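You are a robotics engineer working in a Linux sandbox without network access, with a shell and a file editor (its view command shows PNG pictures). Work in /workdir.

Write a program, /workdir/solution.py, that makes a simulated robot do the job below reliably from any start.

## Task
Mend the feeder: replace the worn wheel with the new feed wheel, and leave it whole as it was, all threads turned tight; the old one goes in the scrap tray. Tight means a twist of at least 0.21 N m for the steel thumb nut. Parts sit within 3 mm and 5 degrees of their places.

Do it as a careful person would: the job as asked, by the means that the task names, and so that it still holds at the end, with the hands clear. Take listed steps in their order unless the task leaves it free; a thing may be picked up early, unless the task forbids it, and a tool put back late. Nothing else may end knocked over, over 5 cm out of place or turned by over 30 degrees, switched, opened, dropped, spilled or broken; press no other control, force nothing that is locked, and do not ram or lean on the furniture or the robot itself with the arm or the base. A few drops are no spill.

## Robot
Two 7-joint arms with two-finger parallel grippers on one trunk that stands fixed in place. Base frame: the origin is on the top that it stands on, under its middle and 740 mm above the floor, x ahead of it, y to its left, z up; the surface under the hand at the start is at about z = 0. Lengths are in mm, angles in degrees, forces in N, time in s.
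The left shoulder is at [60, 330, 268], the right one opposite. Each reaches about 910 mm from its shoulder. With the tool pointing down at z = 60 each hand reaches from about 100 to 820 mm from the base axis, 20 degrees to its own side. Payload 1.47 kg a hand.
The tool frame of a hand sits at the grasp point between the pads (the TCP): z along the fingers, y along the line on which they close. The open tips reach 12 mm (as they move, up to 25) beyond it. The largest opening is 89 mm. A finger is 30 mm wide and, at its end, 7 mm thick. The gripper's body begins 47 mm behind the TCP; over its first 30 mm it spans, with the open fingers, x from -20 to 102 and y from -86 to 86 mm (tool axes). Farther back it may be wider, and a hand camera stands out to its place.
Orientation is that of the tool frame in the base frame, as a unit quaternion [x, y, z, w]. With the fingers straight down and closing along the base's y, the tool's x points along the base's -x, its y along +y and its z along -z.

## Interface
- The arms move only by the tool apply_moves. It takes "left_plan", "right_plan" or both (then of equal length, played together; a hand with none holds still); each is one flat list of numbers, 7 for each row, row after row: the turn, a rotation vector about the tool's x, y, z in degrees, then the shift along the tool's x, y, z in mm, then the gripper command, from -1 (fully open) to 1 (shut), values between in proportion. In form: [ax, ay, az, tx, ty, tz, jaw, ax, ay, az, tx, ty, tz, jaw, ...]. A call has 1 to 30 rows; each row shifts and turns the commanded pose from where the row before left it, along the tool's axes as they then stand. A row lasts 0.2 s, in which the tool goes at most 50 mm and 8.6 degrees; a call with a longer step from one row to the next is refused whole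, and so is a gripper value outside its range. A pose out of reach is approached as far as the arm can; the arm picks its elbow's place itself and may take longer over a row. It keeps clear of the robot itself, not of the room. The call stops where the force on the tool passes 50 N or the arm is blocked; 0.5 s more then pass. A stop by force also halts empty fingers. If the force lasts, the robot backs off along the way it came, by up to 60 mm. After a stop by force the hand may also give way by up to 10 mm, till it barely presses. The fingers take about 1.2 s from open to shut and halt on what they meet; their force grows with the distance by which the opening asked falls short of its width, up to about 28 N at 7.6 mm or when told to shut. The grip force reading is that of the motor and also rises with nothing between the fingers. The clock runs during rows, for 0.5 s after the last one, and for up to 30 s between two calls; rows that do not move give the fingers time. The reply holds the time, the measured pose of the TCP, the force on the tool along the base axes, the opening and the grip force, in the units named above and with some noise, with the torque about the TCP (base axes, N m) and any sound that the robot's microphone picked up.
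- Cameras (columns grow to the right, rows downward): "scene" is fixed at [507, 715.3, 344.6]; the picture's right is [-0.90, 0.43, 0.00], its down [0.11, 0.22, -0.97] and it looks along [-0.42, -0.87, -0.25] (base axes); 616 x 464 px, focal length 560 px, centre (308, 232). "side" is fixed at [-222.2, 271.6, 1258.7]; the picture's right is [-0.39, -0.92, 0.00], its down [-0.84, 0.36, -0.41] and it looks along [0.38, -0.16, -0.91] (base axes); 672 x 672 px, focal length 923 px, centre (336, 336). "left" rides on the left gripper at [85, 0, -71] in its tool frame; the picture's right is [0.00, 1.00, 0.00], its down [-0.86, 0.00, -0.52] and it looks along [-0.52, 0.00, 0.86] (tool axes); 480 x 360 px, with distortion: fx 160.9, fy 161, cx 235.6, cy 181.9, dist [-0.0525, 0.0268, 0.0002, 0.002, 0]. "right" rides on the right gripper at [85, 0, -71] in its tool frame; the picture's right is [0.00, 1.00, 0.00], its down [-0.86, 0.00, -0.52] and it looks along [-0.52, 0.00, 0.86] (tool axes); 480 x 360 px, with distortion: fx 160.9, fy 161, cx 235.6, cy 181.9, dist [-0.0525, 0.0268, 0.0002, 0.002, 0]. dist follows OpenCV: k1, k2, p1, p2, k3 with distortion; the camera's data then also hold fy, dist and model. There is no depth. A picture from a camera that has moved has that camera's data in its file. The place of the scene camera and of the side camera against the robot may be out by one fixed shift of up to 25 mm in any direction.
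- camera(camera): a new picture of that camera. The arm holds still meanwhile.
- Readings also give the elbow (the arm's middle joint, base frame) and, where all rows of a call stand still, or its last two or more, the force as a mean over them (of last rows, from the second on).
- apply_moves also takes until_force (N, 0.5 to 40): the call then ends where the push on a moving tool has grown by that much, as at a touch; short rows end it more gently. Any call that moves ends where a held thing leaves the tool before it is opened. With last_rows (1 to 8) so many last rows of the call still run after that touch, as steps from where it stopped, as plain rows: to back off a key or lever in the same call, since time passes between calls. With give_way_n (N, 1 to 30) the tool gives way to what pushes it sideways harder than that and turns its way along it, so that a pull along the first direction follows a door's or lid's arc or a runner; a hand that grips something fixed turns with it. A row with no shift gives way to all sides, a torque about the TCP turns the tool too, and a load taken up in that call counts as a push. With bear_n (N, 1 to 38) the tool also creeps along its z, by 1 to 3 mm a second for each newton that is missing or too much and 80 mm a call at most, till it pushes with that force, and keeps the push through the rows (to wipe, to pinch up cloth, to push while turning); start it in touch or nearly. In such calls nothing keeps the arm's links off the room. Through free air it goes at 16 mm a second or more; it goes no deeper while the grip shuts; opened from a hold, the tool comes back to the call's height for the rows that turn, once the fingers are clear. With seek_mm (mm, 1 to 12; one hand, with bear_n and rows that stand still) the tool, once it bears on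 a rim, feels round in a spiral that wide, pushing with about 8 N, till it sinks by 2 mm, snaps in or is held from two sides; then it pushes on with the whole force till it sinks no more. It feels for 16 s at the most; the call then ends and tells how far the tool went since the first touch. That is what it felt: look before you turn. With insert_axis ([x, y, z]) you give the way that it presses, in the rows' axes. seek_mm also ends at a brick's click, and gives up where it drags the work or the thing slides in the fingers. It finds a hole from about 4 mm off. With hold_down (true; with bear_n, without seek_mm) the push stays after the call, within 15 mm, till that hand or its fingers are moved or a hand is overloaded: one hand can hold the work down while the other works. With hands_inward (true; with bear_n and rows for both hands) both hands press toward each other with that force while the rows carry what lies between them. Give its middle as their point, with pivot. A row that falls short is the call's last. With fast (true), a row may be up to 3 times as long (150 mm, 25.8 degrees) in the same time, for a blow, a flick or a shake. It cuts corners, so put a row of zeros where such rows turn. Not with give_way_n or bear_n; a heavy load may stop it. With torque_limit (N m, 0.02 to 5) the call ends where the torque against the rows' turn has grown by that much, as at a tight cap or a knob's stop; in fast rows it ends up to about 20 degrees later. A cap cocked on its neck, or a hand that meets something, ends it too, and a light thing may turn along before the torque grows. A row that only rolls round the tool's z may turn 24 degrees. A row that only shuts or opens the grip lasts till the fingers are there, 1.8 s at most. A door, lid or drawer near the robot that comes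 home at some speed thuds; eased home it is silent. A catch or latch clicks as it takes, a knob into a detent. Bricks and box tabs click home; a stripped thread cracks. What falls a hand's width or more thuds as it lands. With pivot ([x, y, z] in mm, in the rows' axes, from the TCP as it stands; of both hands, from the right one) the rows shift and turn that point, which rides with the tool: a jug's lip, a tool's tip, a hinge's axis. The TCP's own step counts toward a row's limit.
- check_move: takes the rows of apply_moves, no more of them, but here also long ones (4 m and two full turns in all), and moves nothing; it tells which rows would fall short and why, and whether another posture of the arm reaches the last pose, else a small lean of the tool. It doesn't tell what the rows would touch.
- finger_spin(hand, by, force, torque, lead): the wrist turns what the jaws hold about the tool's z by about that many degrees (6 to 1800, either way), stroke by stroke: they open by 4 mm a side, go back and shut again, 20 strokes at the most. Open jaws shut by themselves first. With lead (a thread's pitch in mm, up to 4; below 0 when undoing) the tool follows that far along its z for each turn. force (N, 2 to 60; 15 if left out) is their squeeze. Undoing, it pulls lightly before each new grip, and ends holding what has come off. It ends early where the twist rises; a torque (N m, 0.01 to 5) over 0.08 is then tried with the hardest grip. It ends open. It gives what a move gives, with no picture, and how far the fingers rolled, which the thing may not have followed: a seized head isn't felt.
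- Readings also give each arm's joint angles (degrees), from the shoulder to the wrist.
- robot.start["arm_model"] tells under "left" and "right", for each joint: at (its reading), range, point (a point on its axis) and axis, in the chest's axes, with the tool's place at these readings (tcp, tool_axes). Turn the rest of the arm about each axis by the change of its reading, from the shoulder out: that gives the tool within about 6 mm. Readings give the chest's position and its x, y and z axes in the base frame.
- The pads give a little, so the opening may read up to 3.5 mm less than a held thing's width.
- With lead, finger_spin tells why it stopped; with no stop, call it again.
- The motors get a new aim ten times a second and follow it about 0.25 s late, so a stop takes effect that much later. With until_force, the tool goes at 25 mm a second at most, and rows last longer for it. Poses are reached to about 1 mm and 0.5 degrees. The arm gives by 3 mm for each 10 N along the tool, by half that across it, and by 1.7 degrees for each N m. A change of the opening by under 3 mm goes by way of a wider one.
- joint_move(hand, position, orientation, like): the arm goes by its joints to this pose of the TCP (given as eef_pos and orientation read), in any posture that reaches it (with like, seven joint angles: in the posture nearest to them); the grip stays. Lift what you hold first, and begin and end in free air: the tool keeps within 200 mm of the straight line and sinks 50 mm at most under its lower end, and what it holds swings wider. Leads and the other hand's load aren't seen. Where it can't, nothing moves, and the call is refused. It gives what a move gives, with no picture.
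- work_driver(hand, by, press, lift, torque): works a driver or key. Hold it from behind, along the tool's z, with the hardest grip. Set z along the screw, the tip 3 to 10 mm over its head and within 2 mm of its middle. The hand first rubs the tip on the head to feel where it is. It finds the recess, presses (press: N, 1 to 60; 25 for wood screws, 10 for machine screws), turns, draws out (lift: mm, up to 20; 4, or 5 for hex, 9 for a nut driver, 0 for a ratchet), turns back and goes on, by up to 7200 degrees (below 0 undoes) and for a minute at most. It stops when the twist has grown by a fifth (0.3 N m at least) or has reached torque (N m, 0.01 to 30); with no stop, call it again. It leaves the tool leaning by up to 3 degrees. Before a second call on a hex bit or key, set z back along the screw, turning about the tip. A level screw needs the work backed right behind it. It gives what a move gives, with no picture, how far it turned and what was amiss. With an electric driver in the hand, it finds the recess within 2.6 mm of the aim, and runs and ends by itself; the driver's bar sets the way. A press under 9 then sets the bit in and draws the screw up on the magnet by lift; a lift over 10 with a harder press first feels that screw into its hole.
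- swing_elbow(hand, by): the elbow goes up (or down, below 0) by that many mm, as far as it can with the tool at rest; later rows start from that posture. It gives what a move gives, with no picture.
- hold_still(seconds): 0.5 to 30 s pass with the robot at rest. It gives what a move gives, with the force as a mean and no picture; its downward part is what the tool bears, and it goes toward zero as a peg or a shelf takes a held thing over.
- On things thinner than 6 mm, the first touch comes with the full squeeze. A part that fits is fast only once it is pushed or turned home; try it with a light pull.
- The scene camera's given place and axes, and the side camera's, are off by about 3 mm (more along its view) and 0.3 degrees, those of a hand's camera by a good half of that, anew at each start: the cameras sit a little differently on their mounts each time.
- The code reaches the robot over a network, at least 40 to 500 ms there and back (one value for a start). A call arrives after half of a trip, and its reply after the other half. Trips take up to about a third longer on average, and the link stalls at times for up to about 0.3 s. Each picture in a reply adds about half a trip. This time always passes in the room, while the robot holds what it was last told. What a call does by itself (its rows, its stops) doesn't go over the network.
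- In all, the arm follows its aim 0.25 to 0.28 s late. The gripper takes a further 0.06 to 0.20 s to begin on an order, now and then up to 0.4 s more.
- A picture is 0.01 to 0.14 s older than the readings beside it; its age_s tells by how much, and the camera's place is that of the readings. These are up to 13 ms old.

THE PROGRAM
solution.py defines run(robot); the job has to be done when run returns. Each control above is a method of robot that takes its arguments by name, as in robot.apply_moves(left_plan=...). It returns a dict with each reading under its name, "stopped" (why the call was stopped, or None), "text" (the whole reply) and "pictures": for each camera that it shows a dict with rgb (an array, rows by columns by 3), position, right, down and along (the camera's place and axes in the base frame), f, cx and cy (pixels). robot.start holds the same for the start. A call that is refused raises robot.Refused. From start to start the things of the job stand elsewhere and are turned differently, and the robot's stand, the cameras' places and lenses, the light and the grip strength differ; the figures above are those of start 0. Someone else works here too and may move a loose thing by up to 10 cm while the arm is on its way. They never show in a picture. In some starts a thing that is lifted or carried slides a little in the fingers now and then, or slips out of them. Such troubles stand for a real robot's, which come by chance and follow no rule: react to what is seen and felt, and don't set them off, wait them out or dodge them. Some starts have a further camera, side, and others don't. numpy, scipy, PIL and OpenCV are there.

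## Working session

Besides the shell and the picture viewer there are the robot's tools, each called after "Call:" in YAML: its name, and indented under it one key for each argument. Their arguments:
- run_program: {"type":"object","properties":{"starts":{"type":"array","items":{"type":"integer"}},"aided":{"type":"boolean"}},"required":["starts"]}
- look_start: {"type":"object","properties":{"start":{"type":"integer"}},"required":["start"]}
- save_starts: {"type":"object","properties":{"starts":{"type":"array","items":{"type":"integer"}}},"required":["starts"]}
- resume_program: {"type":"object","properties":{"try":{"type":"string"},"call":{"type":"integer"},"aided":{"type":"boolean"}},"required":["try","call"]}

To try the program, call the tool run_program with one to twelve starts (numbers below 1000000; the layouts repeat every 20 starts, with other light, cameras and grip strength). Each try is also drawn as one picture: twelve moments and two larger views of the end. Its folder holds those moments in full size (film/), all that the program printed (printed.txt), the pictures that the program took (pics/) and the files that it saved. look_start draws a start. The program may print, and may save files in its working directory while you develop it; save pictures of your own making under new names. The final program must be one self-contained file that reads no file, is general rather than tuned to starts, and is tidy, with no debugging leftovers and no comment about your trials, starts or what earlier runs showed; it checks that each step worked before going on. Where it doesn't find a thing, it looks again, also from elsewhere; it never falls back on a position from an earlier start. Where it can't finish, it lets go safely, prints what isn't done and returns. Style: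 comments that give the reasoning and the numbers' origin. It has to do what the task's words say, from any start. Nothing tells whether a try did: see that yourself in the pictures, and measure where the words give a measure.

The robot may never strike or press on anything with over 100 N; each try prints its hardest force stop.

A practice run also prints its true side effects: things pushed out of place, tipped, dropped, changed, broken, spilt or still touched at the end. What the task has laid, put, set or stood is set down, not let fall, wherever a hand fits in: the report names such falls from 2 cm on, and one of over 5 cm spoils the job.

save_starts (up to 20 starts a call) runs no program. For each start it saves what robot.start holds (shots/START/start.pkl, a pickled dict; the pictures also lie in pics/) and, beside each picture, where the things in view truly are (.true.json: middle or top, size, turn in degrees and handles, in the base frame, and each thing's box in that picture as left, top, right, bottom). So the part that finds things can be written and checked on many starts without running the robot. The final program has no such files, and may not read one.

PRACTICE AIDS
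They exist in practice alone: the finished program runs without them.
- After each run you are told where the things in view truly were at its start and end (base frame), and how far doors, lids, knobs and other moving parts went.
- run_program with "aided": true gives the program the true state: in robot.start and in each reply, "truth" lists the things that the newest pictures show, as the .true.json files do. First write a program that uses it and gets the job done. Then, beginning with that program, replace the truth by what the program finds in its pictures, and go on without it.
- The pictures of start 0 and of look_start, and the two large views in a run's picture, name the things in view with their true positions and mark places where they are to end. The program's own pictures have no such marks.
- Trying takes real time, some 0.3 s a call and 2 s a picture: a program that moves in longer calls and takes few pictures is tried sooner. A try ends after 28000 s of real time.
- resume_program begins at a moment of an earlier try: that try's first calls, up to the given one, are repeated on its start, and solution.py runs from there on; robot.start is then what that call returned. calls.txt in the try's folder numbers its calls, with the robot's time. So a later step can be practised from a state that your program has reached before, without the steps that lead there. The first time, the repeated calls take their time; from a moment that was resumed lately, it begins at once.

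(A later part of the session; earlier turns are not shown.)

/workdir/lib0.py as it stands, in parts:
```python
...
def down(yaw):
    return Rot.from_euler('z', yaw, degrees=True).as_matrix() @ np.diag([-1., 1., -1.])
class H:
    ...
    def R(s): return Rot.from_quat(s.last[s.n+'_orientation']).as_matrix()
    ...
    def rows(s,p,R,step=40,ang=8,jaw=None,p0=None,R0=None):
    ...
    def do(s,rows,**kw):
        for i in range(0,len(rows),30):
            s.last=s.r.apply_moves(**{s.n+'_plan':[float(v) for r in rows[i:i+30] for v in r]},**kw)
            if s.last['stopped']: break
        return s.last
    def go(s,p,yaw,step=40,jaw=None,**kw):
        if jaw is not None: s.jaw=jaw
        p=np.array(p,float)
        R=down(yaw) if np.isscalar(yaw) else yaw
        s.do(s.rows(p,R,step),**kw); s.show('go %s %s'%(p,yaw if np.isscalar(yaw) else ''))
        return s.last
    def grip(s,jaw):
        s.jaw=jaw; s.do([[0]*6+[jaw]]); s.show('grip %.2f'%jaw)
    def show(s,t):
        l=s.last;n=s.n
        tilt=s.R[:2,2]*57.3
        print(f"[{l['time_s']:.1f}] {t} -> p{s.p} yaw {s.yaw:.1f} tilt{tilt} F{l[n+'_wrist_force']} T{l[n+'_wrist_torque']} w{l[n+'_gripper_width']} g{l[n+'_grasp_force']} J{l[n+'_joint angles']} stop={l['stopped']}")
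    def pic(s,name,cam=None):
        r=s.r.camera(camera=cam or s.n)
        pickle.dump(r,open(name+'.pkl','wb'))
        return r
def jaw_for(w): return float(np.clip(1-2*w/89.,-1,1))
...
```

```bash
cd /workdir; ls runs/002_start0 runs/002_start0/*/; cut -c1-330 runs/002_start0/printed.txt | head -150; head -5 runs/002_start0/calls.txt
```

```text
runs/002_start0:
calls.txt
film
film.png
p0.pkl
p1.pkl
p2.pkl
p3.pkl
p4.pkl
p5.pkl
p6.pkl
pics
printed.txt
solution.py

runs/002_start0/film/:
00_0s.png
01_5s.png
02_5s.png
03_10s.png
04_10s.png
05_16s.png
06_16s.png
07_22s.png
08_22s.png
09_25s.png
10_25s.png
11_26s.png

runs/002_start0/pics/:
000_left.json
000_left.png
000_right.json
000_right.png
000_scene.json
000_scene.png
000_side.json
000_side.png
002_left.json
002_left.png
105_left.json
105_left.png
107_left.json
107_left.png
110_left.json
110_left.png
112_left.json
112_left.png
113_scene.json
113_scene.png
114_side.json
114_side.png
dict_keys(['stopped', 'text', 'time_s', 'left_eef_pos', 'left_orientation', 'left_wrist_force', 'left_wrist_torque', 'left_gripper_width', 'left_grasp_force', 'left_joint angles', 'left_elbow', 'right_eef_pos', 'right_orientation', 'right_wrist_force', 'right_wrist_torque', 'right_gripper_width', 'right_grasp_force', 'right_join
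[{'name': 'feeder cover', 'centre': [193.0, 130.0, 98.0], 'size': [180.0, 98.0, 27.0], 'yaw': -90.0, 'tilt': 0, 'foot_top_z': [84.0, 111.0]}, {'name': 'feed wheel', 'centre': [303.0, 8.0, 9.0], 'size': [52.0, 52.0, 18.0], 'yaw': -126.0, 'tilt': 0, 'foot_top_z': [0.0, 18.0]}, {'name': 'pinch roller', 'centre': [223.0, 130.0, 57.0
[1.0] go [313. 200. 330.] 0 -> p[312.1 201.2 329.4] yaw 0.1 tilt[-0.11  0.11] F[0.1, 0.6, 0.2] T[-0.02, -0.02, 0.01] w89.0 g0.1 J[65.2, -44.0, -25.1, 132.8, -17.2, 88.5, -132.9] stop=None
dict_keys(['stopped', 'text', 'time_s', 'left_eef_pos', 'left_orientation', 'left_wrist_force', 'left_wrist_torque', 'left_gripper_width', 'left_grasp_force', 'left_joint angles', 'left_elbow', 'right_eef_pos', 'right_orientation', 'right_wrist_force', 'right_wrist_torque', 'right_gripper_width', 'right_grasp_force', 'right_join
left_eef_pos: [312.1, 201.2, 329.4]
left_orientation: [-0.001, 1.0, 0.001, -0.001]
left_wrist_force: [0.1, 0.6, 0.2]
left_wrist_torque: [-0.02, -0.02, 0.01]
left_gripper_width: 89.0
left_grasp_force: 0.1
left_joint angles: [65.2, -44.0, -25.1, 132.8, -17.2, 88.5, -132.9]
left_elbow: [8.6, 491.7, 513.6]
right_eef_pos: [389.1, -43.2, 315.9]
right_orientation: [0.0, 1.0, 0.0, 0.0]
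right_wrist_force: [-0.8, -0.6, -0.8]
right_wrist_torque: [0.04, 0.0, 0.02]
right_gripper_width: 88.6
right_grasp_force: 0.0
right_joint angles: [37.0, -8.4, 3.7, 111.6, 0.6, 76.8, -139.5]
right_elbow: [65.1, -323.0, 566.7]
left joints allow a turn about the tool's z of: [110.0, -360.0]
chest position: [0.1, 0.1, 268.0]
chest axes: [[1.0, 0.0, 0.0], [0.0, 1.0, 0.0], [0.0, 0.0, 1.0]] dict_keys([])
dict_keys(['stopped', 'text', 'taken', 'truth', 'pictures']) taken
left [162, 202, 100] 0 every row is in reach
left [162, 202, 100] 90 every row is in reach
left [162, 202, 100] -90 every row is in reach
left [162, 202, 100] 179 every row is in reach
left [162, 58, 100] 0 every row is in reach
left [162, 58, 100] 90 every row is in reach
left [162, 58, 100] -90 every row is in reach
left [162, 58, 100] 179 every row is in reach
left [170, 130, 60] 0 every row is in reach
left [170, 130, 60] 90 every row is in reach
left [170, 130, 60] -90 every row is in reach
left [170, 130, 60] 179 every row is in reach
left [112, 202, 100] 0 left hand would fall short: row 2 (row 2: the arm would meet the robot's body; short by 130.0 mm and 0.0 degrees; no clear posture reaches the last pose from here; it does with the tool turned by [0.0, 15.0, 0.0] degrees about the base axes)
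left [112, 202, 100] 90 every row is in reach
left [112, 202, 100] -90 left hand would fall short: row 2 (row 2: the arm would meet the robot's body; short by 147.0 mm and 0.0 degrees; no clear posture reaches the last pose from here; it does with the tool turned by [11.0, 11.0, 0.0] degrees about the base axes)
left [112, 202, 100] 179 left hand would fall short: row 2 (row 2: the arm would meet the robot's body; short by 109.0 mm and 0.0 degrees; no clear posture reaches the last pose from here; it does with the tool turned by [15.0, 0.0, 0.0] degrees about the base axes)
left [112, 58, 100] 0 every row is in reach
left [112, 58, 100] 90 every row is in reach
left [112, 58, 100] -90 every row is in reach
left [112, 58, 100] 179 every row is in reach
left [120, 130, 60] 0 every row is in reach
left [120, 130, 60] 90 every row is in reach
left [120, 130, 60] -90 every row is in reach
left [120, 130, 60] 179 every row is in reach
left [58, 237, 12] 0 left hand would fall short: row 1, 2 (row 1: the arm would meet the robot's body; short by 41.0 mm and 0.0 degrees; no clear posture reaches the last pose from here)
left [58, 237, 12] 90 left hand would fall short: row 2 (row 2: the arm would meet the robot's body; short by 223.0 mm and 0.0 degrees; no clear posture reaches the last pose from here; it does with the tool turned by [21.0, 21.0, 0.0] degrees about the base axes)
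left [58, 237, 12] -90 left hand would fall short: row 2 (row 2: the arm would meet the robot's body; short by 247.0 mm and 0.0 degrees; no clear posture reaches the last pose from here)
left [58, 237, 12] 179 left hand would fall short: row 1, 2 (row 1: the arm would meet the robot's body; short by 33.0 mm and 23.0 degrees; no clear posture reaches the last pose from here)
left [77, 218, 12] 0 left hand would fall short: row 1, 2 (row 1: the arm would meet the robot's body; short by 9.0 mm and 0.0 degrees; no clear posture reaches the last pose from here)
left [77, 218, 12] 90 left hand would fall short: row 2 (row 2: the arm would meet the robot's body; short by 204.0 mm and 0.0 degrees; no clear posture reaches the last pose from here; it does with the tool turned by [15.0, 0.0, 0.0] degrees about the base axes)
left [77, 218, 12] -90 left hand would fall short: row 2 (row 2: the arm would meet the robot's body; short by 247.0 mm and 0.0 degrees; no clear posture reaches the last pose from here)
left [77, 218, 12] 179 left hand would fall short: row 1, 2 (row 1: the arm would meet the robot's body; short by 4.0 mm and 3.0 degrees; no clear posture reaches the last pose from here)
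left [262, 302, 100] 0 every row is in reach
left [262, 302, 100] 90 every row is in reach
left [262, 302, 100] -90 left hand would fall short: row 2 (row 2: joint 2, 7 at its end (1 is at the shoulder); short by 129.0 mm and 0.0 degrees; another posture of the arm reaches the last pose)
left [262, 302, 100] 179 every row is in reach
left [258, -168, 20] 0 left hand would fall short: row 1, 2 (row 1: the arm would meet the other arm; short by 163.0 mm and 0.0 degrees; another posture of the arm reaches the last pose)
left [258, -168, 20] 90 left hand would fall short: row 1, 2 (row 1: the arm would meet the other arm; short by 161.0 mm and 39.0 degrees; another posture of the arm reaches the last pose)
left [258, -168, 20] -90 left hand would fall short: row 1, 2 (row 1: the arm would meet the other arm; short by 162.0 mm and 39.0 degrees; another posture of the arm reaches the last pose)
left [258, -168, 20] 179 left hand would fall short: row 1, 2 (row 1: the arm would meet the other arm; short by 161.0 mm and 77.0 degrees; another posture of the arm reaches the last pose)
left [178, -239, 20] 0 left hand would fall short: row 1, 2 (row 1: the arm would meet the other arm; short by 128.0 mm and 0.0 degrees; another posture of the arm reaches the last pose)
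left [178, -239, 20] 90 left hand would fall short: row 1, 2 (row 1: the arm would meet the other arm; short by 128.0 mm and 25.0 degrees; another posture of the arm reaches the last pose)
left [178, -239, 20] -90 left hand would fall short: row 1, 2 (row 1: the arm would meet the other arm; short by 130.0 mm and 26.0 degrees; another posture of the arm reaches the last pose)
left [178, -239, 20] 179 left hand would fall short: row 1, 2 (row 1: the arm would meet the other arm; short by 129.0 mm and 50.0 degrees; another posture of the arm reaches the last pose)
left [401, -95, 20] 0 left hand would fall short: row 1, 2 (row 1: the arm would meet the other arm; short by 135.0 mm and 0.0 degrees; no clear posture reaches the last pose from here; it does with the tool turned by [-15.0, 0.0, 0.0] degrees about the base axes)
left [401, -95, 20] 90 left hand would fall short: row 1, 2 (row 1: the arm would meet the other arm; short by 133.0 mm and 39.0 degrees; no clear posture reaches the last pose from here; it does with the tool turned by [0.0, -15.0, 0.0] degrees about the base axes)
left [401, -95, 20] -90 left hand would fall short: row 1, 2 (row 1: the arm would meet the other arm; short by 133.0 mm and 39.0 degrees; no clear posture reaches the last pose from here; it does with the tool turned by [0.0, 15.0, 0.0] degrees about the base axes)
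left [401, -95, 20] 179 left hand would fall short: row 1, 2 (row 1: the arm would meet the other arm; short by 133.0 mm and 77.0 degrees; no clear posture reaches the last pose from here; it does with the tool turned by [10.0, -11.0, 0.0] degrees about the base axes)
right [162, 202, 100] 0 every row is in reach
right [162, 202, 100] 90 every row is in reach
right [162, 202, 100] -90 every row is in reach
right [162, 202, 100] 179 right hand would fall short: row 1, 2 (row 1: joint 1, 7 at its end (1 is at the shoulder); short by 143.0 mm and 77.0 degrees; another posture of the arm reaches the last pose)
right [162, 58, 100] 0 every row is in reach
right [162, 58, 100] 90 every row is in reach
right [162, 58, 100] -90 every row is in reach
right [162, 58, 100] 179 right hand would fall short: row 1, 2 (row 1: joint 1, 7 at its end (1 is at the shoulder); short by 89.0 mm and 65.0 degrees; another posture of the arm reaches the last pose)
right [170, 130, 60] 0 every row is in reach
right [170, 130, 60] 90 right hand would fall short: row 2 (row 2: joint 1, 7 at its end (1 is at the shoulder); short by 137.0 mm and 0.0 degrees; another posture of the arm reaches the last pose)
right [170, 130, 60] -90 every row is in reach
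right [170, 130, 60] 179 right hand would fall short: row 1, 2 (row 1: joint 1, 7 at its end (1 is at the shoulder); short by 110.0 mm and 71.0 degrees; another posture of the arm reaches the last pose)
right [112, 202, 100] 0 right hand would fall short: row 2 (row 2: the arm would meet the other arm; short by 150.0 mm and 0.0 degrees; no clear posture reaches the last pose from here; it does with the tool turned by [0.0, 15.0, 0.0] degrees about the base axes)
right [112, 202, 100] 90 every row is in reach
right [112, 202, 100] -90 right hand would fall short: row 2 (row 2: the arm would meet the other arm; short by 149.0 mm and 0.0 degrees; no clear posture reaches the last pose from here; it does with the tool turned by [11.0, 11.0, 0.0] degrees about the base axes)
right [112, 202, 100] 179 right hand would fall short: row 1, 2 (row 1: joint 1, 7 at its end (1 is at the shoulder); short by 153.0 mm and 74.0 degrees; no clear posture reaches the last pose from here; it does with the tool turned by [15.0, 0.0, 0.0] degrees about the base axes)
right [112, 58, 100] 0 every row is in reach
right [112, 58, 100] 90 every row is in reach
right [112, 58, 100] -90 every row is in reach
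right [112, 58, 100] 179 right hand would fall short: row 1, 2 (row 1: joint 1, 7 at its end (1 is at the shoulder); short by 98.0 mm and 60.0 degrees; another posture of the arm reaches the last pose)
right [120, 130, 60] 0 every row is in reach
right [120, 130, 60] 90 right hand would fall short: row 2 (row 2: joint 1, 7 at its end (1 is at the shoulder); short by 139.0 mm and 0.0 degrees; another posture of the arm reaches the last pose)
right [120, 130, 60] -90 every row is in reach
right [120, 130, 60] 179 right hand would fall short: row 1, 2 (row 1: joint 1, 7 at its end (1 is at the shoulder); short by 120.0 mm and 68.0 degrees; another posture of the arm reaches the last pose)
right [58, 237, 12] 0 right hand would fall short: row 1, 2 (row 1: the arm would meet the other arm; short by 34.0 mm and 0.0 degrees; no clear posture reaches the last pose from here)
right [58, 237, 12] 90 right hand would fall short: row 2 (row 2: the arm would meet the other arm; short by 285.0 mm and 0.0 degrees; no clear posture reaches the last pose from here; it does with the tool turned by [21.0, 21.0, 0.0] degrees about the base axes)
right [58, 237, 12] -90 right hand would fall short: row 2 (row 2: the arm would meet the other arm; short by 285.0 mm and 0.0 degrees; no clear posture reaches the last pose from here)
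right [58, 237, 12] 179 right hand would fall short: row 1, 2 (row 1: joint 1, 7 at its end (1 is at the shoulder); short by 186.0 mm and 76.0 degrees; no clear posture reaches the last pose from here)
right [77, 218, 12] 0 right hand would fall short: row 1, 2 (row 1: the arm would meet the other arm; short by 6.0 mm and 0.0 degrees; no clear posture reaches the last pose from here)
right [77, 218, 12] 90 right hand would fall short: row 2 (row 2: the arm would meet the other arm; short by 201.0 mm and 0.0 degrees; no clear posture reaches the last pose from here; it does with the tool turned by [11.0, 11.0, 0.0] degrees about the base axes)
right [77, 218, 12] -90 right hand would fall short: row 2 (row 2: the arm would meet the other arm; short by 246.0 mm and 0.0 degrees; no clear posture reaches the last pose from here)
right [77, 218, 12] 179 right hand would fall short: row 1, 2 (row 1: joint 1, 7 at its end (1 is at the shoulder); short by 169.0 mm and 74.0 degrees; no clear posture reaches the last pose from here)
right [262, 302, 100] 0 right hand would fall short: row 1, 2 (row 1: the arm would meet the other arm; short by 190.0 mm and 0.0 degrees; no clear posture reaches the last pose from here; it does with the tool turned by [11.0, -11.0, 0.0] degrees about the base axes)
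right [262, 302, 100] 90 right hand would fall short: row 1, 2 (row 1: the arm would meet the other arm; short by 188.0 mm and 46.0 degrees; another posture of the arm reaches the last pose)
right [262, 302, 100] -90 right hand would fall short: row 1, 2 (row 1: the arm would meet the other arm; short by 188.0 mm and 46.0 degrees; no clear posture reaches the last pose from here; it does with the tool turned by [11.0, -11.0, 0.0] degrees about the base axes)
right [262, 302, 100] 179 right hand would fall short: row 1, 2 (row 1: the arm would meet the other arm; short by 189.0 mm and 92.0 degrees; no clear posture reaches the last pose from here; it does with the tool turned by [10.0, -11.0, 0.0] degrees about the base axes)
right [258, -168, 20] 0 every row is in reach
right [258, -168, 20] 90 every row is in reach
right [258, -168, 20] -90 every row is in reach
right [258, -168, 20] 179 right hand would fall short: row 1, 2 (row 1: joint 1, 7 at its end (1 is at the shoulder); short by 59.0 mm and 60.0 degrees; another posture of the arm reaches the last pose)
right [178, -239, 20] 0 right hand would fall short: row 2 (row 2: joint 2, 4 at its end (1 is at the shoulder); short by 68.0 mm and 0.0 degrees; another posture of the arm reaches the last pose)
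right [178, -239, 20] 90 right hand would fall short: row 2 (row 2: joint 2, 7 at its end (1 is at the shoulder); short by 93.0 mm and 0.0 degrees; another posture of the arm reaches the last pose)
right [178, -239, 20] -90 right hand would fall short: row 2 (row 2: joint 2, 4 at its end (1 is at the shoulder); short by 63.0 mm and 0.0 degrees; another posture of the arm reaches the last pose)
right [178, -239, 20] 179 right hand would fall short: row 1, 2 (row 1: joint 1, 7 at its end (1 is at the shoulder); short by 53.0 mm and 35.0 degrees; another posture of the arm reaches the last pose)
right [401, -95, 20] 0 every row is in reach
right [401, -95, 20] 90 right hand would fall short: row 2 (row 2: joint 2, 7 at its end (1 is at the shoulder); short by 198.0 mm and 0.0 degrees; another posture of the arm reaches the last pose)
right [401, -95, 20] -90 every row is in reach
right [401, -95, 20] 179 right hand would fall short: row 1, 2 (row 1: joint 1, 7 at its end (1 is at the shoulder); short by 26.0 mm and 85.0 degrees; another posture of the arm reaches the last pose)
{'stopped': None, 'text': 'right hand would fall short: row 1, 2 (row 1: joint 1, 7 at its end (1 is at the shoulder); short by 26.0 mm and 85.0 degrees; another posture of the arm reaches the last pose)', 'right hand would fall short': 'row 1, 2 (row 1: joint 1, 7 at its end (1 is at the shoulder); short by 26.0 mm and 85.0 deg
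[16.2] go [ 389. -250.  330.] 0 -> p[ 391.1 -250.6  329.7] yaw 0.1 tilt[0. 0.] F[0.2, -0.6, 0.2] T[0.0, 0.0, 0.0] w88.6 g0.1 J[28.0, -27.6, -11.3, 125.8, -5.3, 81.4, -161.3] stop=None
[17.6] go [250. 130. 330.] 0 -> p[249.5 129.5 329.4] yaw -0.0 tilt[0.   0.11] F[-1.0, -0.1, -0.2] T[-0.03, 0.02, 0.01] w89.0 g0.1 J[68.7, -41.7, -14.8, 134.2, -9.9, 86.6, -121.8] stop=None
[19.0] go [250. 130. 200.] 0 -> p[251.  131.6 199.2] yaw 0.1 tilt[-0.11 -0.  ] F[-0.2, 0.0, 0.3] T[0.01, -0.01, 0.01] w89.0 g0.1 J[66.7, -40.6, -18.5, 154.7, -13.1, 65.0, -121.9] stop=None
[20.5] go [193. 130. 140.] 0 -> p[192.9 130.  142.1] yaw -0.3 tilt[ 0.34 -0.23] F[-0.5, -0.9, 0.8] T[0.01, -0.01, 0.01] w89.0 g0.1 J[69.9, -44.9, -14.4, 167.6, -12.3, 56.6, -114.0] stop=None
[22.5] go [162. 202. 140.] 0 -> p[162.7 200.1 139.2] yaw 0.2 tilt[-0.    0.23] F[-0.2, -0.2, -0.3] T[0.0, 0.04, 0.03] w89.0 g0.1 J[63.6, -72.1, -13.5, 177.8, -13.4, 74.4, -116.7] stop=None
[24.9] go [162.  58. 140.] 0 -> p[162.5  56.9 141.9] yaw -0.3 tilt[-0.23 -0.11] F[0.9, -0.3, 0.6] T[0.01, 0.04, -0.02] w89.0 g0.0 J[77.6, -29.3, -8.6, 159.0, -5.2, 50.1, -106.9] stop=None
1 1.0 s apply_moves
2 1.1 s camera
3 1.4 s check_move
4 1.5 s check_move
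5 1.6 s check_move
```

```bash
cd /workdir; cat > mont.py <<'E'
import sys,cv2,numpy as np
# usage: mont.py out cols scale [crop x0,y0,x1,y1|-] files...
out,cols,sc,crop=sys.argv[1],int(sys.argv[2]),float(sys.argv[3]),sys.argv[4]
ims=[]
for f in sys.argv[5:]:
    im=cv2.imread(f)
    if crop!='-':
        x0,y0,x1,y1=map(int,crop.split(',')); im=im[y0:y1,x0:x1]
    im=cv2.resize(im,None,fx=sc,fy=sc,interpolation=cv2.INTER_CUBIC if sc>1 else cv2.INTER_AREA)
    cv2.putText(im,'/'.join(f.split('/')[-3::2])[-34:],(3,14),0,0.45,(255,0,255),1)
    ims.append(im)
h=max(i.shape[0] for i in ims);w=max(i.shape[1] for i in ims)
ims=[cv2.copyMakeBorder(i,0,h-i.shape[0],0,w-i.shape[1],0) for i in ims]
while len(ims)%cols: ims.append(np.zeros_like(ims[0]))
cv2.imwrite(out,np.vstack([np.hstack(ims[i:i+cols]) for i in range(0,len(ims),cols)]))
E
python3 mont.py v/a.png 2 1.8 - runs/002_start0/pics/1{05,07,10,12}_left.png
```

```text
(no output)
```

View /workdir/v/a.png

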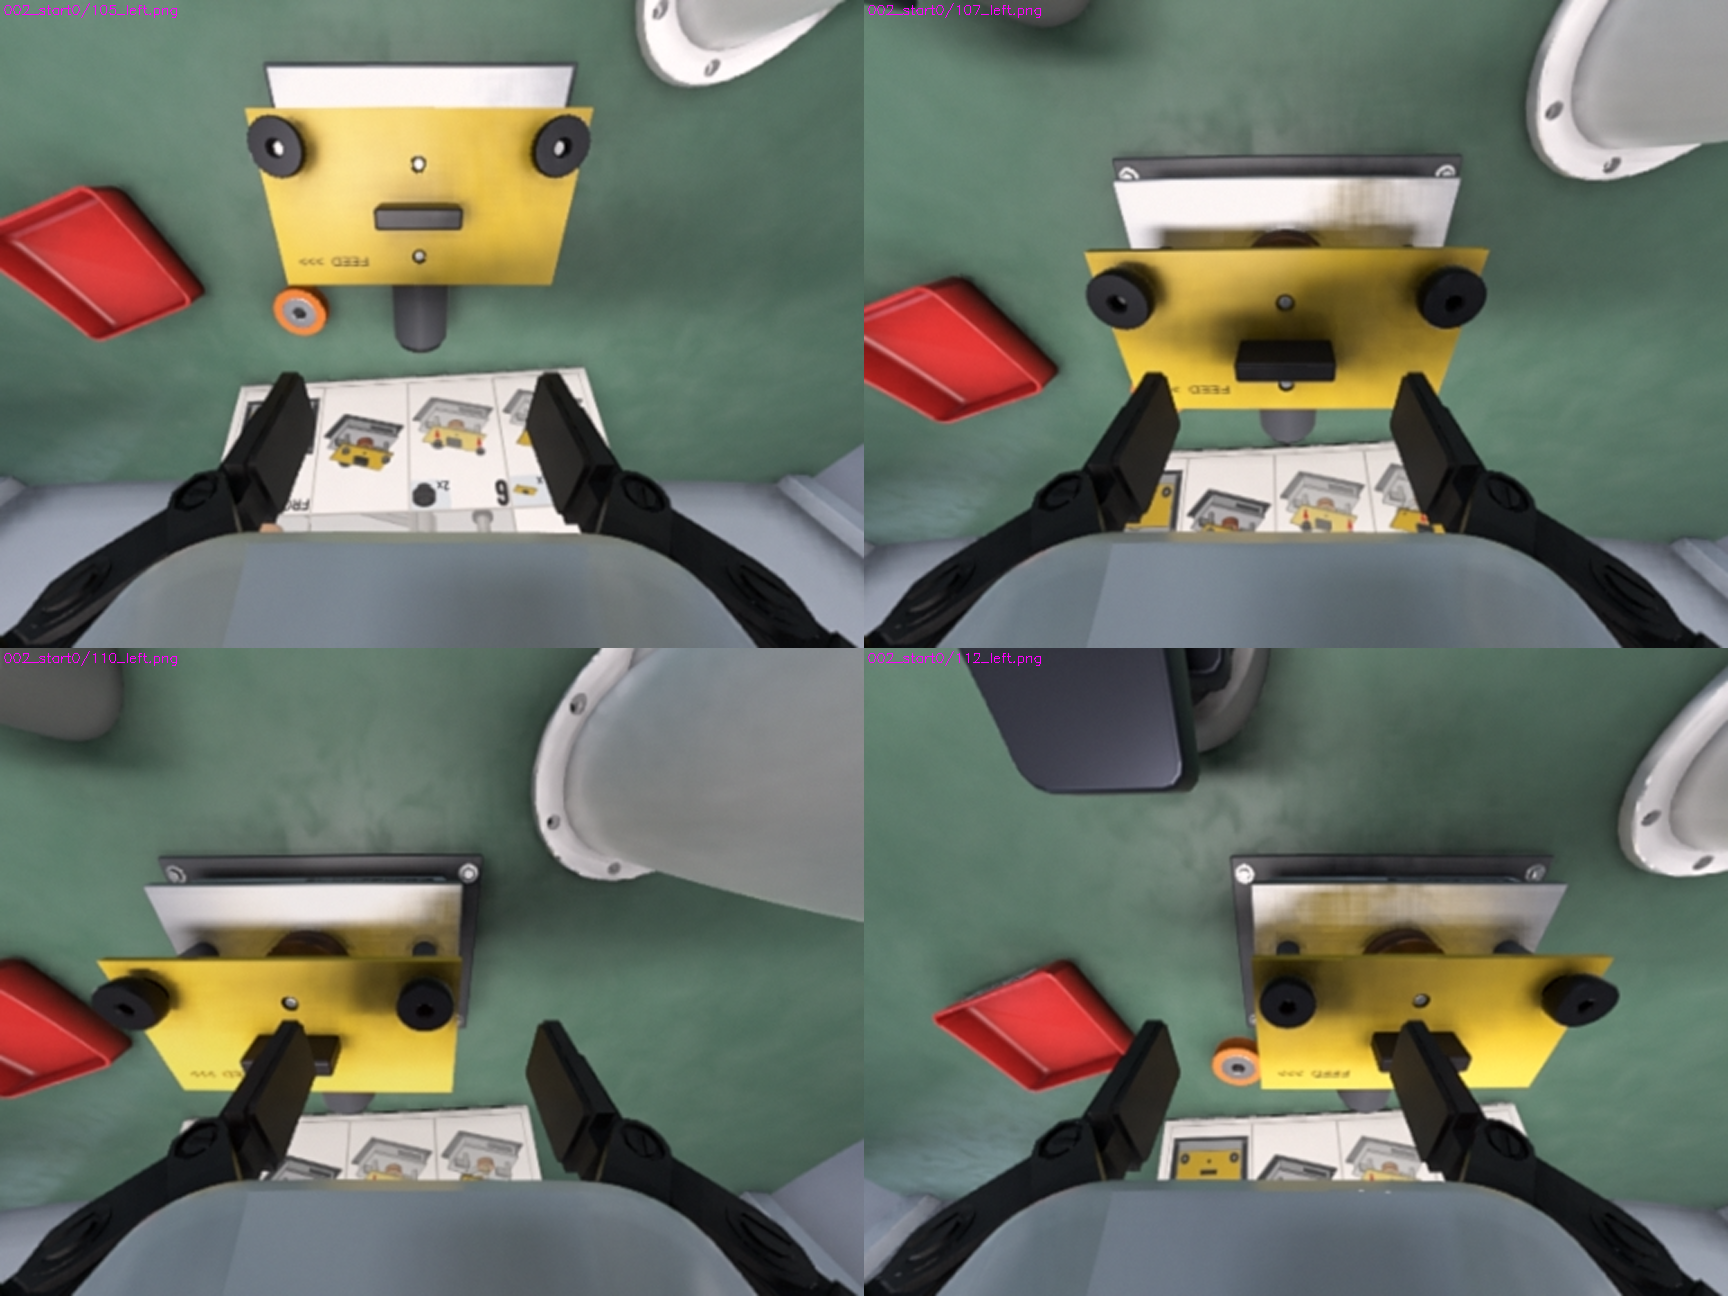

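```bash
cd /workdir; cat > e2.py <<'E'
def run(robot):
    L=H(robot,'left');R=H(robot,'right')
    R.go([389,-300,330],0)
    L.go([330,400,330],0)
    L.go([330,400,100],0)
    for i in range(3):
        L.do([[0]*6+[-1]]); L.show('zero')
    for d in (0.5,0.5,0.5,-0.5,-0.5,-0.5,2,-2,10,-10):
        L.do([[0,0,0,d,0,0,-1]]); L.show('dx %s'%d)
    L.last=robot.hold_still(seconds=1); L.show('hold')
    for i in range(3):
        L.go([330,400,100],0)
    L.do([[0,0,8,20,0,0,-1]]); L.show('turn+shift')
    L.do([[0,0,20,0,0,0,-1]]); L.show('roll')
    for w in (89,70,60,52,40,28,22,10,0):
        L.go([330,400,40],0,jaw=jaw_for(w))
        L.grip(jaw_for(w))
        L.pic('w%d'%w)
        L.do([[0,0,0,0,0,2,L.jaw]]*16,until_force=3); L.show('touch w=%d'%w)
    print(L.last['text'])
E
cat lib0.py e2.py > solution.py
```

```text
(no output)
```

Call:
run_program:
  starts: [0]

```text
start 0: the program ran to its end; ended at 70 s after 58 calls; force stops 0; side effects: none; picture: runs/003_start0/film.png
truly, at the start (base frame, mm): feeder cover middle [193.0, 130.0, 98.0], turned -90.0 degrees; feed wheel middle [303.0, 8.0, 9.0], turned -126.0 degrees; pinch roller middle [223.0, 130.0, 57.0], turned -90.0 degrees; brass collar middle [223.0, 130.0, 75.0], turned -90.0 degrees; steel thumb nut middle [162.0, 202.0, 97.0], turned -90.0 degrees; steel thumb nut middle [162.0, 58.0, 97.0], turned -90.0 degrees; worn wheel middle [170.0, 130.0, 57.0], turned -90.0 degrees; scrap tray top [258.0, -168.0, 4.0], turned -69.0 degrees; leaflet middle [493.0, 121.0, 133.0], turned -86.0 degrees; scrap tray middle [258.0, -168.0, 14.0], turned -69.0 degrees
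truly, at the end (base frame, mm): feeder cover middle [193.0, 130.0, 98.0], turned -90.0 degrees; feed wheel middle [303.0, 8.0, 9.0], turned -126.0 degrees; pinch roller middle [223.0, 130.0, 57.0], turned -90.0 degrees; steel thumb nut middle [162.0, 202.0, 97.0], turned -90.0 degrees; steel thumb nut middle [162.0, 58.0, 97.0], turned -90.0 degrees; worn wheel middle [170.0, 130.0, 57.0], turned -90.0 degrees; scrap tray top [258.0, -168.0, 4.0], turned -69.0 degrees; leaflet middle [493.0, 121.0, 133.0], turned -86.0 degrees; scrap tray middle [258.0, -168.0, 14.0], turned -69.0 degrees
9.2, -143.6] stop=stopped in row 9 (left hand): the force on the tool changed by as much as was asked; the commanded pose now lies on the row's line, as far along as the tool got
[61.7] go [330. 400.  40.] 0 -> p[330.1 400.4  40.4] yaw -0.0 tilt[0. 0.] F[-0.1, 0.1, -0.1] T[0.02, 0.02, 0.0] w9.1 g0.0 J[56.8, -57.1, -83.6, 160.9, -72.4, 61.1, -145.0] stop=None
[62.5] grip 0.78 -> p[330.1 400.4  40.4] yaw -0.0 tilt[0. 0.] F[0.6, 0.4, 0.2] T[-0.01, 0.03, -0.02] w9.1 g0.1 J[56.8, -57.1, -83.6, 160.9, -72.4, 61.1, -145.0] stop=None
[65.2] touch w=10 -> p[330.2 398.9  25.1] yaw -0.0 tilt[0.   0.11] F[0.2, 0.9, 0.3] T[0.0, -0.01, 0.0] w9.1 g0.0 J[59.4, -55.9, -88.0, 160.8, -75.7, 58.7, -143.2] stop=stopped in row 9 (left hand): the force on the tool changed by as much as was asked; the commanded pose now lies on the row's line, as far along as the tool got
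[66.6] go [330. 400.  40.] 0 -> p[330.4 399.6  40.7] yaw -0.0 tilt[0.   0.11] F[0.2, -0.8, -0.1] T[0.02, -0.05, -0.04] w0.1 g22.2 J[56.8, -56.6, -83.5, 160.9, -72.0, 60.7, -145.0] stop=None
[67.5] grip 1.00 -> p[330.4 399.6  40.7] yaw -0.0 tilt[0.   0.11] F[0.4, 0.3, 0.6] T[0.04, 0.0, 0.02] w0.1 g21.8 J[56.8, -56.5, -83.5, 160.9, -72.0, 60.7, -145.0] stop=None
[70.4] touch w=0 -> p[330.1 401.3  24.3] yaw -0.0 tilt[0.   0.11] F[-0.2, -0.5, 1.2] T[-0.01, 0.0, 0.0] w0.1 g22.1 J[59.1, -55.4, -88.3, 160.7, -75.7, 58.2, -143.7] stop=stopped in row 10 (left hand): the force on the tool changed by as much as was asked; the commanded pose now lies on the row's line, as far along as the tool got
time_s: 70.4
left_eef_pos: [330.1, 401.3, 24.3]
left_orientation: [0.0, 1.0, 0.001, 0.0]
left_wrist_force: [-0.2, -0.5, 1.2]
left_wrist_torque: [-0.01, 0.0, 0.0]
left_gripper_width: 0.1
left_grasp_force: 22.1
left_joint angles: [59.1, -55.4, -88.3, 160.7, -75.7, 58.2, -143.7]
left_elbow: [-19.8, 563.5, 438.1]
right_eef_pos: [389.0, -299.4, 330.3]
right_orientation: [0.0, 1.0, 0.0, 0.0]
right_wrist_force: [0.2, -0.1, -0.3]
right_wrist_torque: [-0.02, -0.03, -0.03]
right_gripper_width: 88.6
right_grasp_force: 0.2
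right_joint angles: [26.0, -30.3, -15.6, 127.0, -7.9, 82.4, -166.6]
right_elbow: [-26.9, -386.7, 547.8]
left joints allow a turn about the tool's z of: [30.0, -360.0]
chest position: [0.1, 0.1, 268.0]
chest axes: [[1.0, 0.0, 0.0], [0.0, 1.0, 0.0], [0.0, 0.0, 1.0]]
stopped in row 10 (left hand): the force on the tool changed by as much as was asked; the commanded pose now lies on the row's line, as far along as the tool got
```

```bash
cd /workdir; grep '^\[' runs/003_start0/printed.txt | sed 's/ J\[[^]]*\]//' | cut -c1-150
```

```text
[2.8] go [ 389. -300.  330.] 0 -> p[ 389.  -299.5  330.3] yaw -0.0 tilt[0. 0.] F[-0.1, -0.4, 0.5] T[-0.03, -0.02, -0.03] w88.6 g0.2 stop=None
[4.4] go [330. 400. 330.] 0 -> p[332.2 398.7 328.3] yaw 0.0 tilt[-0.11 -0.23] F[0.5, 0.1, 0.8] T[0.02, -0.01, 0.0] w89.0 g0.1 stop=None
[6.3] go [330. 400. 100.] 0 -> p[329.2 402.9 102.4] yaw -0.0 tilt[0.   0.11] F[-1.0, -0.1, -0.1] T[-0.03, 0.02, 0.01] w89.0 g0.1 stop=None
[7.1] zero -> p[328.9 403.  102.5] yaw 0.0 tilt[0.23 0.11] F[-0.2, 0.0, 0.1] T[0.03, 0.05, 0.0] w89.0 g0.1 stop=None
[7.9] zero -> p[329.  403.1 102.5] yaw 0.0 tilt[0.23 0.23] F[1.5, -0.3, 1.3] T[-0.01, -0.04, 0.03] w89.0 g0.0 stop=None
[8.8] zero -> p[328.9 403.1 102.5] yaw 0.0 tilt[0.23 0.11] F[0.2, -0.1, 0.8] T[0.01, -0.02, -0.01] w89.0 g0.1 stop=None
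[9.6] dx 0.5 -> p[329.  403.1 102.5] yaw 0.0 tilt[0.23 0.11] F[0.7, 0.8, 0.0] T[-0.03, 0.02, 0.02] w89.0 g0.2 stop=None
[10.4] dx 0.5 -> p[327.3 402.4 102.4] yaw 0.0 tilt[0.23 0.11] F[0.1, -0.4, 0.3] T[-0.01, 0.03, -0.01] w89.0 g0.1 stop=None
[11.3] dx 0.5 -> p[327.4 402.5 102.5] yaw 0.0 tilt[0.23 0.11] F[-0.2, -0.1, -0.1] T[0.0, 0.04, 0.0] w89.0 g0.0 stop=None
[12.1] dx -0.5 -> p[327.4 402.4 102.4] yaw 0.0 tilt[0.23 0.23] F[0.3, -0.4, -1.1] T[0.03, -0.03, 0.0] w89.0 g0.0 stop=None
[12.9] dx -0.5 -> p[328.3 401.9 102.2] yaw 0.0 tilt[0.23 0.23] F[-0.3, -0.2, 0.7] T[0.01, 0.01, 0.01] w89.0 g0.1 stop=None
[13.8] dx -0.5 -> p[328.2 402.  102.2] yaw 0.0 tilt[0.23 0.11] F[-0.9, 1.1, -0.5] T[0.02, 0.0, -0.02] w89.0 g0.0 stop=None
[14.6] dx 2 -> p[326.6 402.6 101.1] yaw 0.1 tilt[0.23 0.11] F[0.0, 0.2, 0.1] T[-0.01, 0.02, -0.02] w89.0 g0.0 stop=None
[15.5] dx -2 -> p[328.9 403.  101.4] yaw 0.0 tilt[0.23 0.23] F[0.5, -0.2, 0.7] T[0.02, 0.0, 0.06] w89.0 g0.1 stop=None
[16.3] dx 10 -> p[319.3 402.3 101.2] yaw 0.0 tilt[0.23 0.23] F[0.9, 0.4, 0.3] T[-0.03, 0.02, 0.02] w89.0 g0.0 stop=None
[17.1] dx -10 -> p[328.9 403.  101.2] yaw 0.1 tilt[0.11 0.23] F[0.4, 0.0, 0.1] T[-0.02, 0.01, 0.0] w89.0 g0.1 stop=None
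[18.8] hold -> p[328.7 403.1 101.1] yaw 0.1 tilt[0.23 0.23] F[0.4, -1.1, 0.5] T[-0.02, -0.01, 0.0] w89.0 g0.1 stop=None
[19.6] go [330. 400. 100.] 0 -> p[329.8 399.6 101.2] yaw 0.1 tilt[0.23 0.23] F[-0.4, 1.0, 0.5] T[-0.01, -0.03, -0.02] w89.0 g0.1 stop=None
[20.4] go [330. 400. 100.] 0 -> p[330.1 399.5  99.8] yaw -0.5 tilt[-0.57 -0.11] F[0.2, -0.1, -0.2] T[-0.01, 0.01, -0.02] w89.0 g0.1 stop=None
[21.3] go [330. 400. 100.] 0 -> p[330.4 400.6  99.4] yaw 0.0 tilt[-0.11 -0.34] F[-0.3, -0.1, -0.7] T[0.02, 0.02, 0.01] w89.0 g0.1 stop=None
[22.2] turn+shift -> p[310.9 401.1 100.4] yaw -7.8 tilt[ 0.34 -0.02] F[0.7, -0.2, -0.2] T[-0.02, 0.02, 0.0] w89.0 g0.0 stop=None
[23.0] roll -> p[310.7 400.4 100.2] yaw -27.9 tilt[ 0.31 -0.19] F[-0.2, -0.3, 0.5] T[0.01, 0.01, 0.0] w89.0 g0.0 stop=None
[24.6] go [330. 400.  40.] 0 -> p[330.1 399.2  39. ] yaw 0.2 tilt[-0.11  0.11] F[-0.1, 0.7, -0.1] T[-0.02, -0.01, -0.04] w89.0 g0.0 stop=None
[25.4] grip -1.00 -> p[330.2 399.3  39. ] yaw 0.1 tilt[-0.11  0.23] F[-1.1, 0.9, 0.0] T[-0.01, 0.02, 0.01] w89.0 g0.2 stop=None
[29.5] touch w=89 -> p[329.7 398.9  12.4] yaw 0.1 tilt[-0.11  0.11] F[-0.3, -0.1, 1.7] T[-0.05, -0.05, 0.02] w89.0 g0.0 stop=stopped in row 16 (left h
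[30.9] go [330. 400.  40.] 0 -> p[331.1 399.9  40.9] yaw 0.1 tilt[-0.11  0.11] F[-0.2, -0.4, -0.2] T[0.01, -0.02, 0.04] w70.0 g0.0 stop=None
[31.7] grip -0.57 -> p[331.1 400.   40.9] yaw 0.1 tilt[-0.11  0.11] F[-0.3, 0.4, -0.4] T[0.02, -0.02, 0.01] w70.0 g0.1 stop=None
[35.1] touch w=70 -> p[329.3 400.3  18.8] yaw -0.0 tilt[-0.11  0.  ] F[-0.9, 0.3, 1.4] T[-0.03, -0.01, -0.03] w70.0 g0.5 stop=stopped in row 13 (left 
[36.5] go [330. 400.  40.] 0 -> p[329.4 400.1  39.5] yaw -0.0 tilt[-0.11  0.  ] F[-0.3, -1.1, 0.7] T[0.0, 0.0, -0.03] w59.8 g0.1 stop=None
[37.3] grip -0.35 -> p[329.4 400.1  39.5] yaw -0.0 tilt[-0.11  0.  ] F[0.8, -0.2, 0.6] T[0.01, -0.02, 0.02] w59.8 g0.1 stop=None
[40.5] touch w=60 -> p[330.4 400.3  21.2] yaw -0.0 tilt[-0.11  0.  ] F[0.2, -0.2, 1.1] T[0.0, 0.01, -0.03] w59.8 g0.4 stop=stopped in row 12 (left han
[41.8] go [330. 400.  40.] 0 -> p[329.6 399.2  40. ] yaw -0.0 tilt[ 0.46 -0.23] F[-0.2, 0.7, 0.4] T[-0.02, -0.01, -0.01] w52.1 g0.1 stop=None
[42.7] grip -0.17 -> p[329.7 399.3  40. ] yaw -0.0 tilt[ 0.46 -0.23] F[-0.4, 0.0, 0.3] T[0.01, 0.01, -0.02] w52.1 g0.0 stop=None
[45.5] touch w=52 -> p[329.  400.7  22.7] yaw 0.1 tilt[ 0.34 -0.11] F[0.7, 0.0, 1.1] T[0.0, 0.02, -0.01] w52.1 g0.1 stop=stopped in row 10 (left hand)
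[46.9] go [330. 400.  40.] 0 -> p[330.3 399.2  39.5] yaw -0.0 tilt[-0.11  0.11] F[-0.2, 0.0, 0.3] T[-0.01, -0.01, -0.01] w40.2 g0.1 stop=None
[47.7] grip 0.10 -> p[330.3 399.2  39.5] yaw -0.0 tilt[-0.11  0.11] F[-0.1, -0.4, -0.2] T[-0.01, 0.0, -0.02] w40.2 g0.1 stop=None
[50.6] touch w=40 -> p[330.8 399.2  24.3] yaw -0.0 tilt[-0.11  0.11] F[-0.1, 0.9, 0.0] T[-0.03, -0.04, -0.01] w40.2 g0.1 stop=stopped in row 10 (left 
[52.0] go [330. 400.  40.] 0 -> p[330.8 400.6  39.7] yaw -0.0 tilt[-0.11  0.  ] F[0.4, 1.2, -0.4] T[0.01, 0.03, 0.0] w27.9 g0.1 stop=None
[52.8] grip 0.37 -> p[330.8 400.5  39.7] yaw -0.0 tilt[-0.11  0.11] F[0.4, 0.1, -0.1] T[0.02, 0.02, -0.02] w27.9 g0.2 stop=None
[55.5] touch w=28 -> p[330.7 399.6  25.1] yaw -0.0 tilt[-0.11  0.  ] F[0.1, 0.2, 0.3] T[-0.05, -0.01, 0.0] w27.9 g0.3 stop=stopped in row 9 (left hand
[56.8] go [330. 400.  40.] 0 -> p[329.4 400.7  40.1] yaw -0.0 tilt[0.   0.11] F[-0.1, 0.1, -0.2] T[0.0, 0.03, 0.02] w21.7 g0.2 stop=None
[57.7] grip 0.51 -> p[329.4 400.6  40.1] yaw -0.0 tilt[0.   0.11] F[-0.4, 0.4, -0.2] T[-0.03, 0.01, 0.0] w21.7 g0.1 stop=None
[60.4] touch w=22 -> p[329.  401.2  25.4] yaw -0.0 tilt[0.   0.11] F[0.2, 0.0, 0.8] T[-0.01, -0.01, -0.02] w21.7 g0.2 stop=stopped in row 9 (left hand
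[61.7] go [330. 400.  40.] 0 -> p[330.1 400.4  40.4] yaw -0.0 tilt[0. 0.] F[-0.1, 0.1, -0.1] T[0.02, 0.02, 0.0] w9.1 g0.0 stop=None
[62.5] grip 0.78 -> p[330.1 400.4  40.4] yaw -0.0 tilt[0. 0.] F[0.6, 0.4, 0.2] T[-0.01, 0.03, -0.02] w9.1 g0.1 stop=None
[65.2] touch w=10 -> p[330.2 398.9  25.1] yaw -0.0 tilt[0.   0.11] F[0.2, 0.9, 0.3] T[0.0, -0.01, 0.0] w9.1 g0.0 stop=stopped in row 9 (left hand): th
[66.6] go [330. 400.  40.] 0 -> p[330.4 399.6  40.7] yaw -0.0 tilt[0.   0.11] F[0.2, -0.8, -0.1] T[0.02, -0.05, -0.04] w0.1 g22.2 stop=None
[67.5] grip 1.00 -> p[330.4 399.6  40.7] yaw -0.0 tilt[0.   0.11] F[0.4, 0.3, 0.6] T[0.04, 0.0, 0.02] w0.1 g21.8 stop=None
[70.4] touch w=0 -> p[330.1 401.3  24.3] yaw -0.0 tilt[0.   0.11] F[-0.2, -0.5, 1.2] T[-0.01, 0.0, 0.0] w0.1 g22.1 stop=stopped in row 10 (left hand):
```

```bash
cd /workdir; cat >> lib0.py <<'E'
def tip(w): return float(np.interp(w,[0,10,22,28,40,52,60,70,89],[24.3,25.1,25.4,25.1,24.3,22.7,21.2,18.8,12.4]))
def fine(h,p,yaw,tol=0.5,n=6):
    p=np.array(p,float)
    for i in range(n):
        if np.linalg.norm(h.p-p)<tol and abs(h.yaw-yaw)<0.5 and np.abs(h.R[:2,2]).max()<0.006: break
        h.do(h.rows(p,down(yaw)))
    h.show('fine(%d) %s'%(i,p))
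def spin(h,**kw):
    h.last=h.r.finger_spin(hand=h.n,**kw); h.show('spin %s'%kw); print('   TEXT:',h.last['text'].split('chest axes')[1].split('\n',1)[-1], [k for k in h.last if k not in h.r.start])
def tr(r,*names):
    for t in r.get('truth',[]):
        if 'centre' in t and any(n in t['name'] for n in names): print('      true',t['name'],t['centre'],t['yaw'],t['tilt'])
def find(r,name):
    return [np.array(t['centre']) for t in r['truth'] if t['name']==name and 'centre' in t]
E
cat > e3.py <<'E'
def run(robot):
    L=H(robot,'left');R=H(robot,'right')
    R.go([389,-300,330],0)
    c=find(robot.start,'feeder cover')[0]
    L.go([c[0],c[1],330],0)
    n=c+[-31,-72,0]
    L.go([n[0],n[1],150],0,jaw=jaw_for(45))
    fine(L,[n[0],n[1],119],0)
    tr(L.pic('a'),'nut')
    for i in range(8):
        spin(L,by=-360,lead=-1.0)
        tr(L.pic('b%d'%i),'nut')
        if L.last[L.n+'_gripper_width']<30: break
    L.jaw=1
    L.go(L.p+[0,0,30],L.yaw)
    tr(L.pic('c'),'nut')
    L.pic('d','scene');L.pic('e','side')
E
cat lib0.py e3.py > solution.py
cat > pr.sh <<'E'
#!/bin/bash
d=${1:-$(ls -d runs/*/ | tail -1)}
sed 's/ J\[[^]]*\]//' $d/printed.txt | cut -c1-${2:-260}
E
chmod +x pr.sh
```

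```text
(no output)
```

Call:
run_program:
  starts: [12]
  aided: true

```text
start 12: the program ran to its end; ended at 253 s after 28 calls; force stops 0; side effects: feeder nut2 is still touched; picture: runs/004_start12/film.png
truly, at the start (base frame, mm): feeder cover middle [243.0, 180.0, 98.0], turned -90.0 degrees; feed wheel middle [236.0, -18.0, 9.0], turned 19.0 degrees; pinch roller middle [273.0, 180.0, 57.0], turned -90.0 degrees; steel thumb nut middle [212.0, 252.0, 97.0], turned -90.0 degrees; steel thumb nut middle [212.0, 108.0, 97.0], turned -90.0 degrees; worn wheel middle [220.0, 180.0, 57.0], turned -90.0 degrees; scrap tray top [253.0, -194.0, 4.0], turned -68.0 degrees; leaflet middle [562.0, 158.0, 133.0], turned -89.0 degrees; scrap tray middle [253.0, -194.0, 14.0], turned -68.0 degrees
truly, at the end (base frame, mm): feeder cover middle [243.0, 180.0, 98.0], turned -90.0 degrees; feed wheel middle [236.0, -18.0, 9.0], turned 19.0 degrees; pinch roller middle [273.0, 180.0, 57.0], turned -90.0 degrees; steel thumb nut middle [212.0, 252.0, 97.0], turned -90.0 degrees; steel thumb nut middle [212.0, 107.0, 140.0], turned 51.0 degrees; worn wheel middle [220.0, 180.0, 57.0], turned -90.0 degrees; scrap tray top [253.0, -194.0, 4.0], turned -68.0 degrees; scrap tray middle [253.0, -194.0, 14.0], turned -68.0 degrees; leaflet middle [562.0, 158.0, 133.0], turned -89.0 degrees
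90.0 0
[130.3] spin {'by': -360, 'lead': -1.0} -> p[212.5 107.6 122.5] yaw -179.4 tilt[-0.01  1.26] F[-0.1, 0.4, 0.3] T[0.02, 0.03, -0.01] w41.9 g0.1 J[23.6, -36.5, 34.9, 162.8, 24.5, 52.2, 37.4] stop=None
   TEXT: fingers rolled: -360.0
strokes: 4 ['left_mean force', 'right_mean force', 'fingers rolled', 'strokes']
      true steel thumb nut [212.0, 252.0, 97.0] -90.0 0
      true steel thumb nut [212.0, 108.0, 101.0] -91.0 0
[166.9] spin {'by': -360, 'lead': -1.0} -> p[212.4 107.5 123.1] yaw -179.1 tilt[-0.01  1.49] F[0.4, -0.3, 0.2] T[0.01, 0.02, 0.05] w41.9 g0.0 J[26.9, -35.2, 31.4, 162.7, 21.4, 51.6, 40.3] stop=None
   TEXT: fingers rolled: -360.0
strokes: 4 ['left_mean force', 'right_mean force', 'fingers rolled', 'strokes']
      true steel thumb nut [212.0, 252.0, 97.0] -90.0 0
      true steel thumb nut [212.0, 108.0, 102.0] -92.0 0
[203.9] spin {'by': -360, 'lead': -1.0} -> p[211.6 107.2 123.6] yaw -178.5 tilt[-0.03  2.18] F[-0.2, -0.2, -0.1] T[0.02, 0.0, -0.02] w41.9 g0.0 J[28.3, -34.4, 30.2, 162.4, 19.5, 51.8, 42.5] stop=None
   TEXT: fingers rolled: -360.0
strokes: 4 ['left_mean force', 'right_mean force', 'fingers rolled', 'strokes']
      true steel thumb nut [212.0, 252.0, 97.0] -90.0 0
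      true steel thumb nut [212.0, 108.0, 103.0] -93.0 0
[242.4] spin {'by': -360, 'lead': -1.0} -> p[212.1 107.1 125.1] yaw -178.4 tilt[0.08 2.75] F[0.5, 0.6, 0.1] T[-0.02, 0.01, -0.02] w41.6 g0.0 J[27.0, -34.5, 31.5, 161.8, 19.8, 52.6, 42.5] stop=None
   TEXT: fingers rolled: -360.0
strokes: 4 ['left_mean force', 'right_mean force', 'fingers rolled', 'strokes']
      true steel thumb nut [212.0, 252.0, 97.0] -90.0 0
      true steel thumb nut [212.0, 108.0, 104.0] -98.0 0
[251.3] spin {'by': -360, 'lead': -1.0} -> p[211.5 106.2 131.1] yaw -28.5 tilt[0.15 2.92] F[0.0, 0.8, -0.4] T[0.0, -0.02, 0.03] w27.9 g27.8 J[-2.4, -55.8, 58.7, 158.2, 46.4, 69.6, 170.1] stop=it has come off its thread and is still held
   TEXT: fingers rolled: -150.0
strokes: 2
stopped: it has come off its thread and is still held ['fingers rolled', 'strokes']
      true steel thumb nut [212.0, 252.0, 97.0] -90.0 0
      true steel thumb nut [212.0, 107.0, 111.0] 51.0 5
[252.2] go [211.5 106.2 161.1] -28.51849930578901 -> p[211.8 106.7 160.7] yaw -28.5 tilt[ 0.11 -0.03] F[0.3, -0.1, 1.2] T[-0.03, 0.04, -0.04] w27.9 g27.8 J[-0.6, -58.7, 51.6, 157.3, 44.2, 74.0, 169.2] stop=None
      true steel thumb nut [212.0, 252.0, 97.0] -90.0 0
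      true steel thumb nut [212.0, 107.0, 140.0] 51.0 2
```

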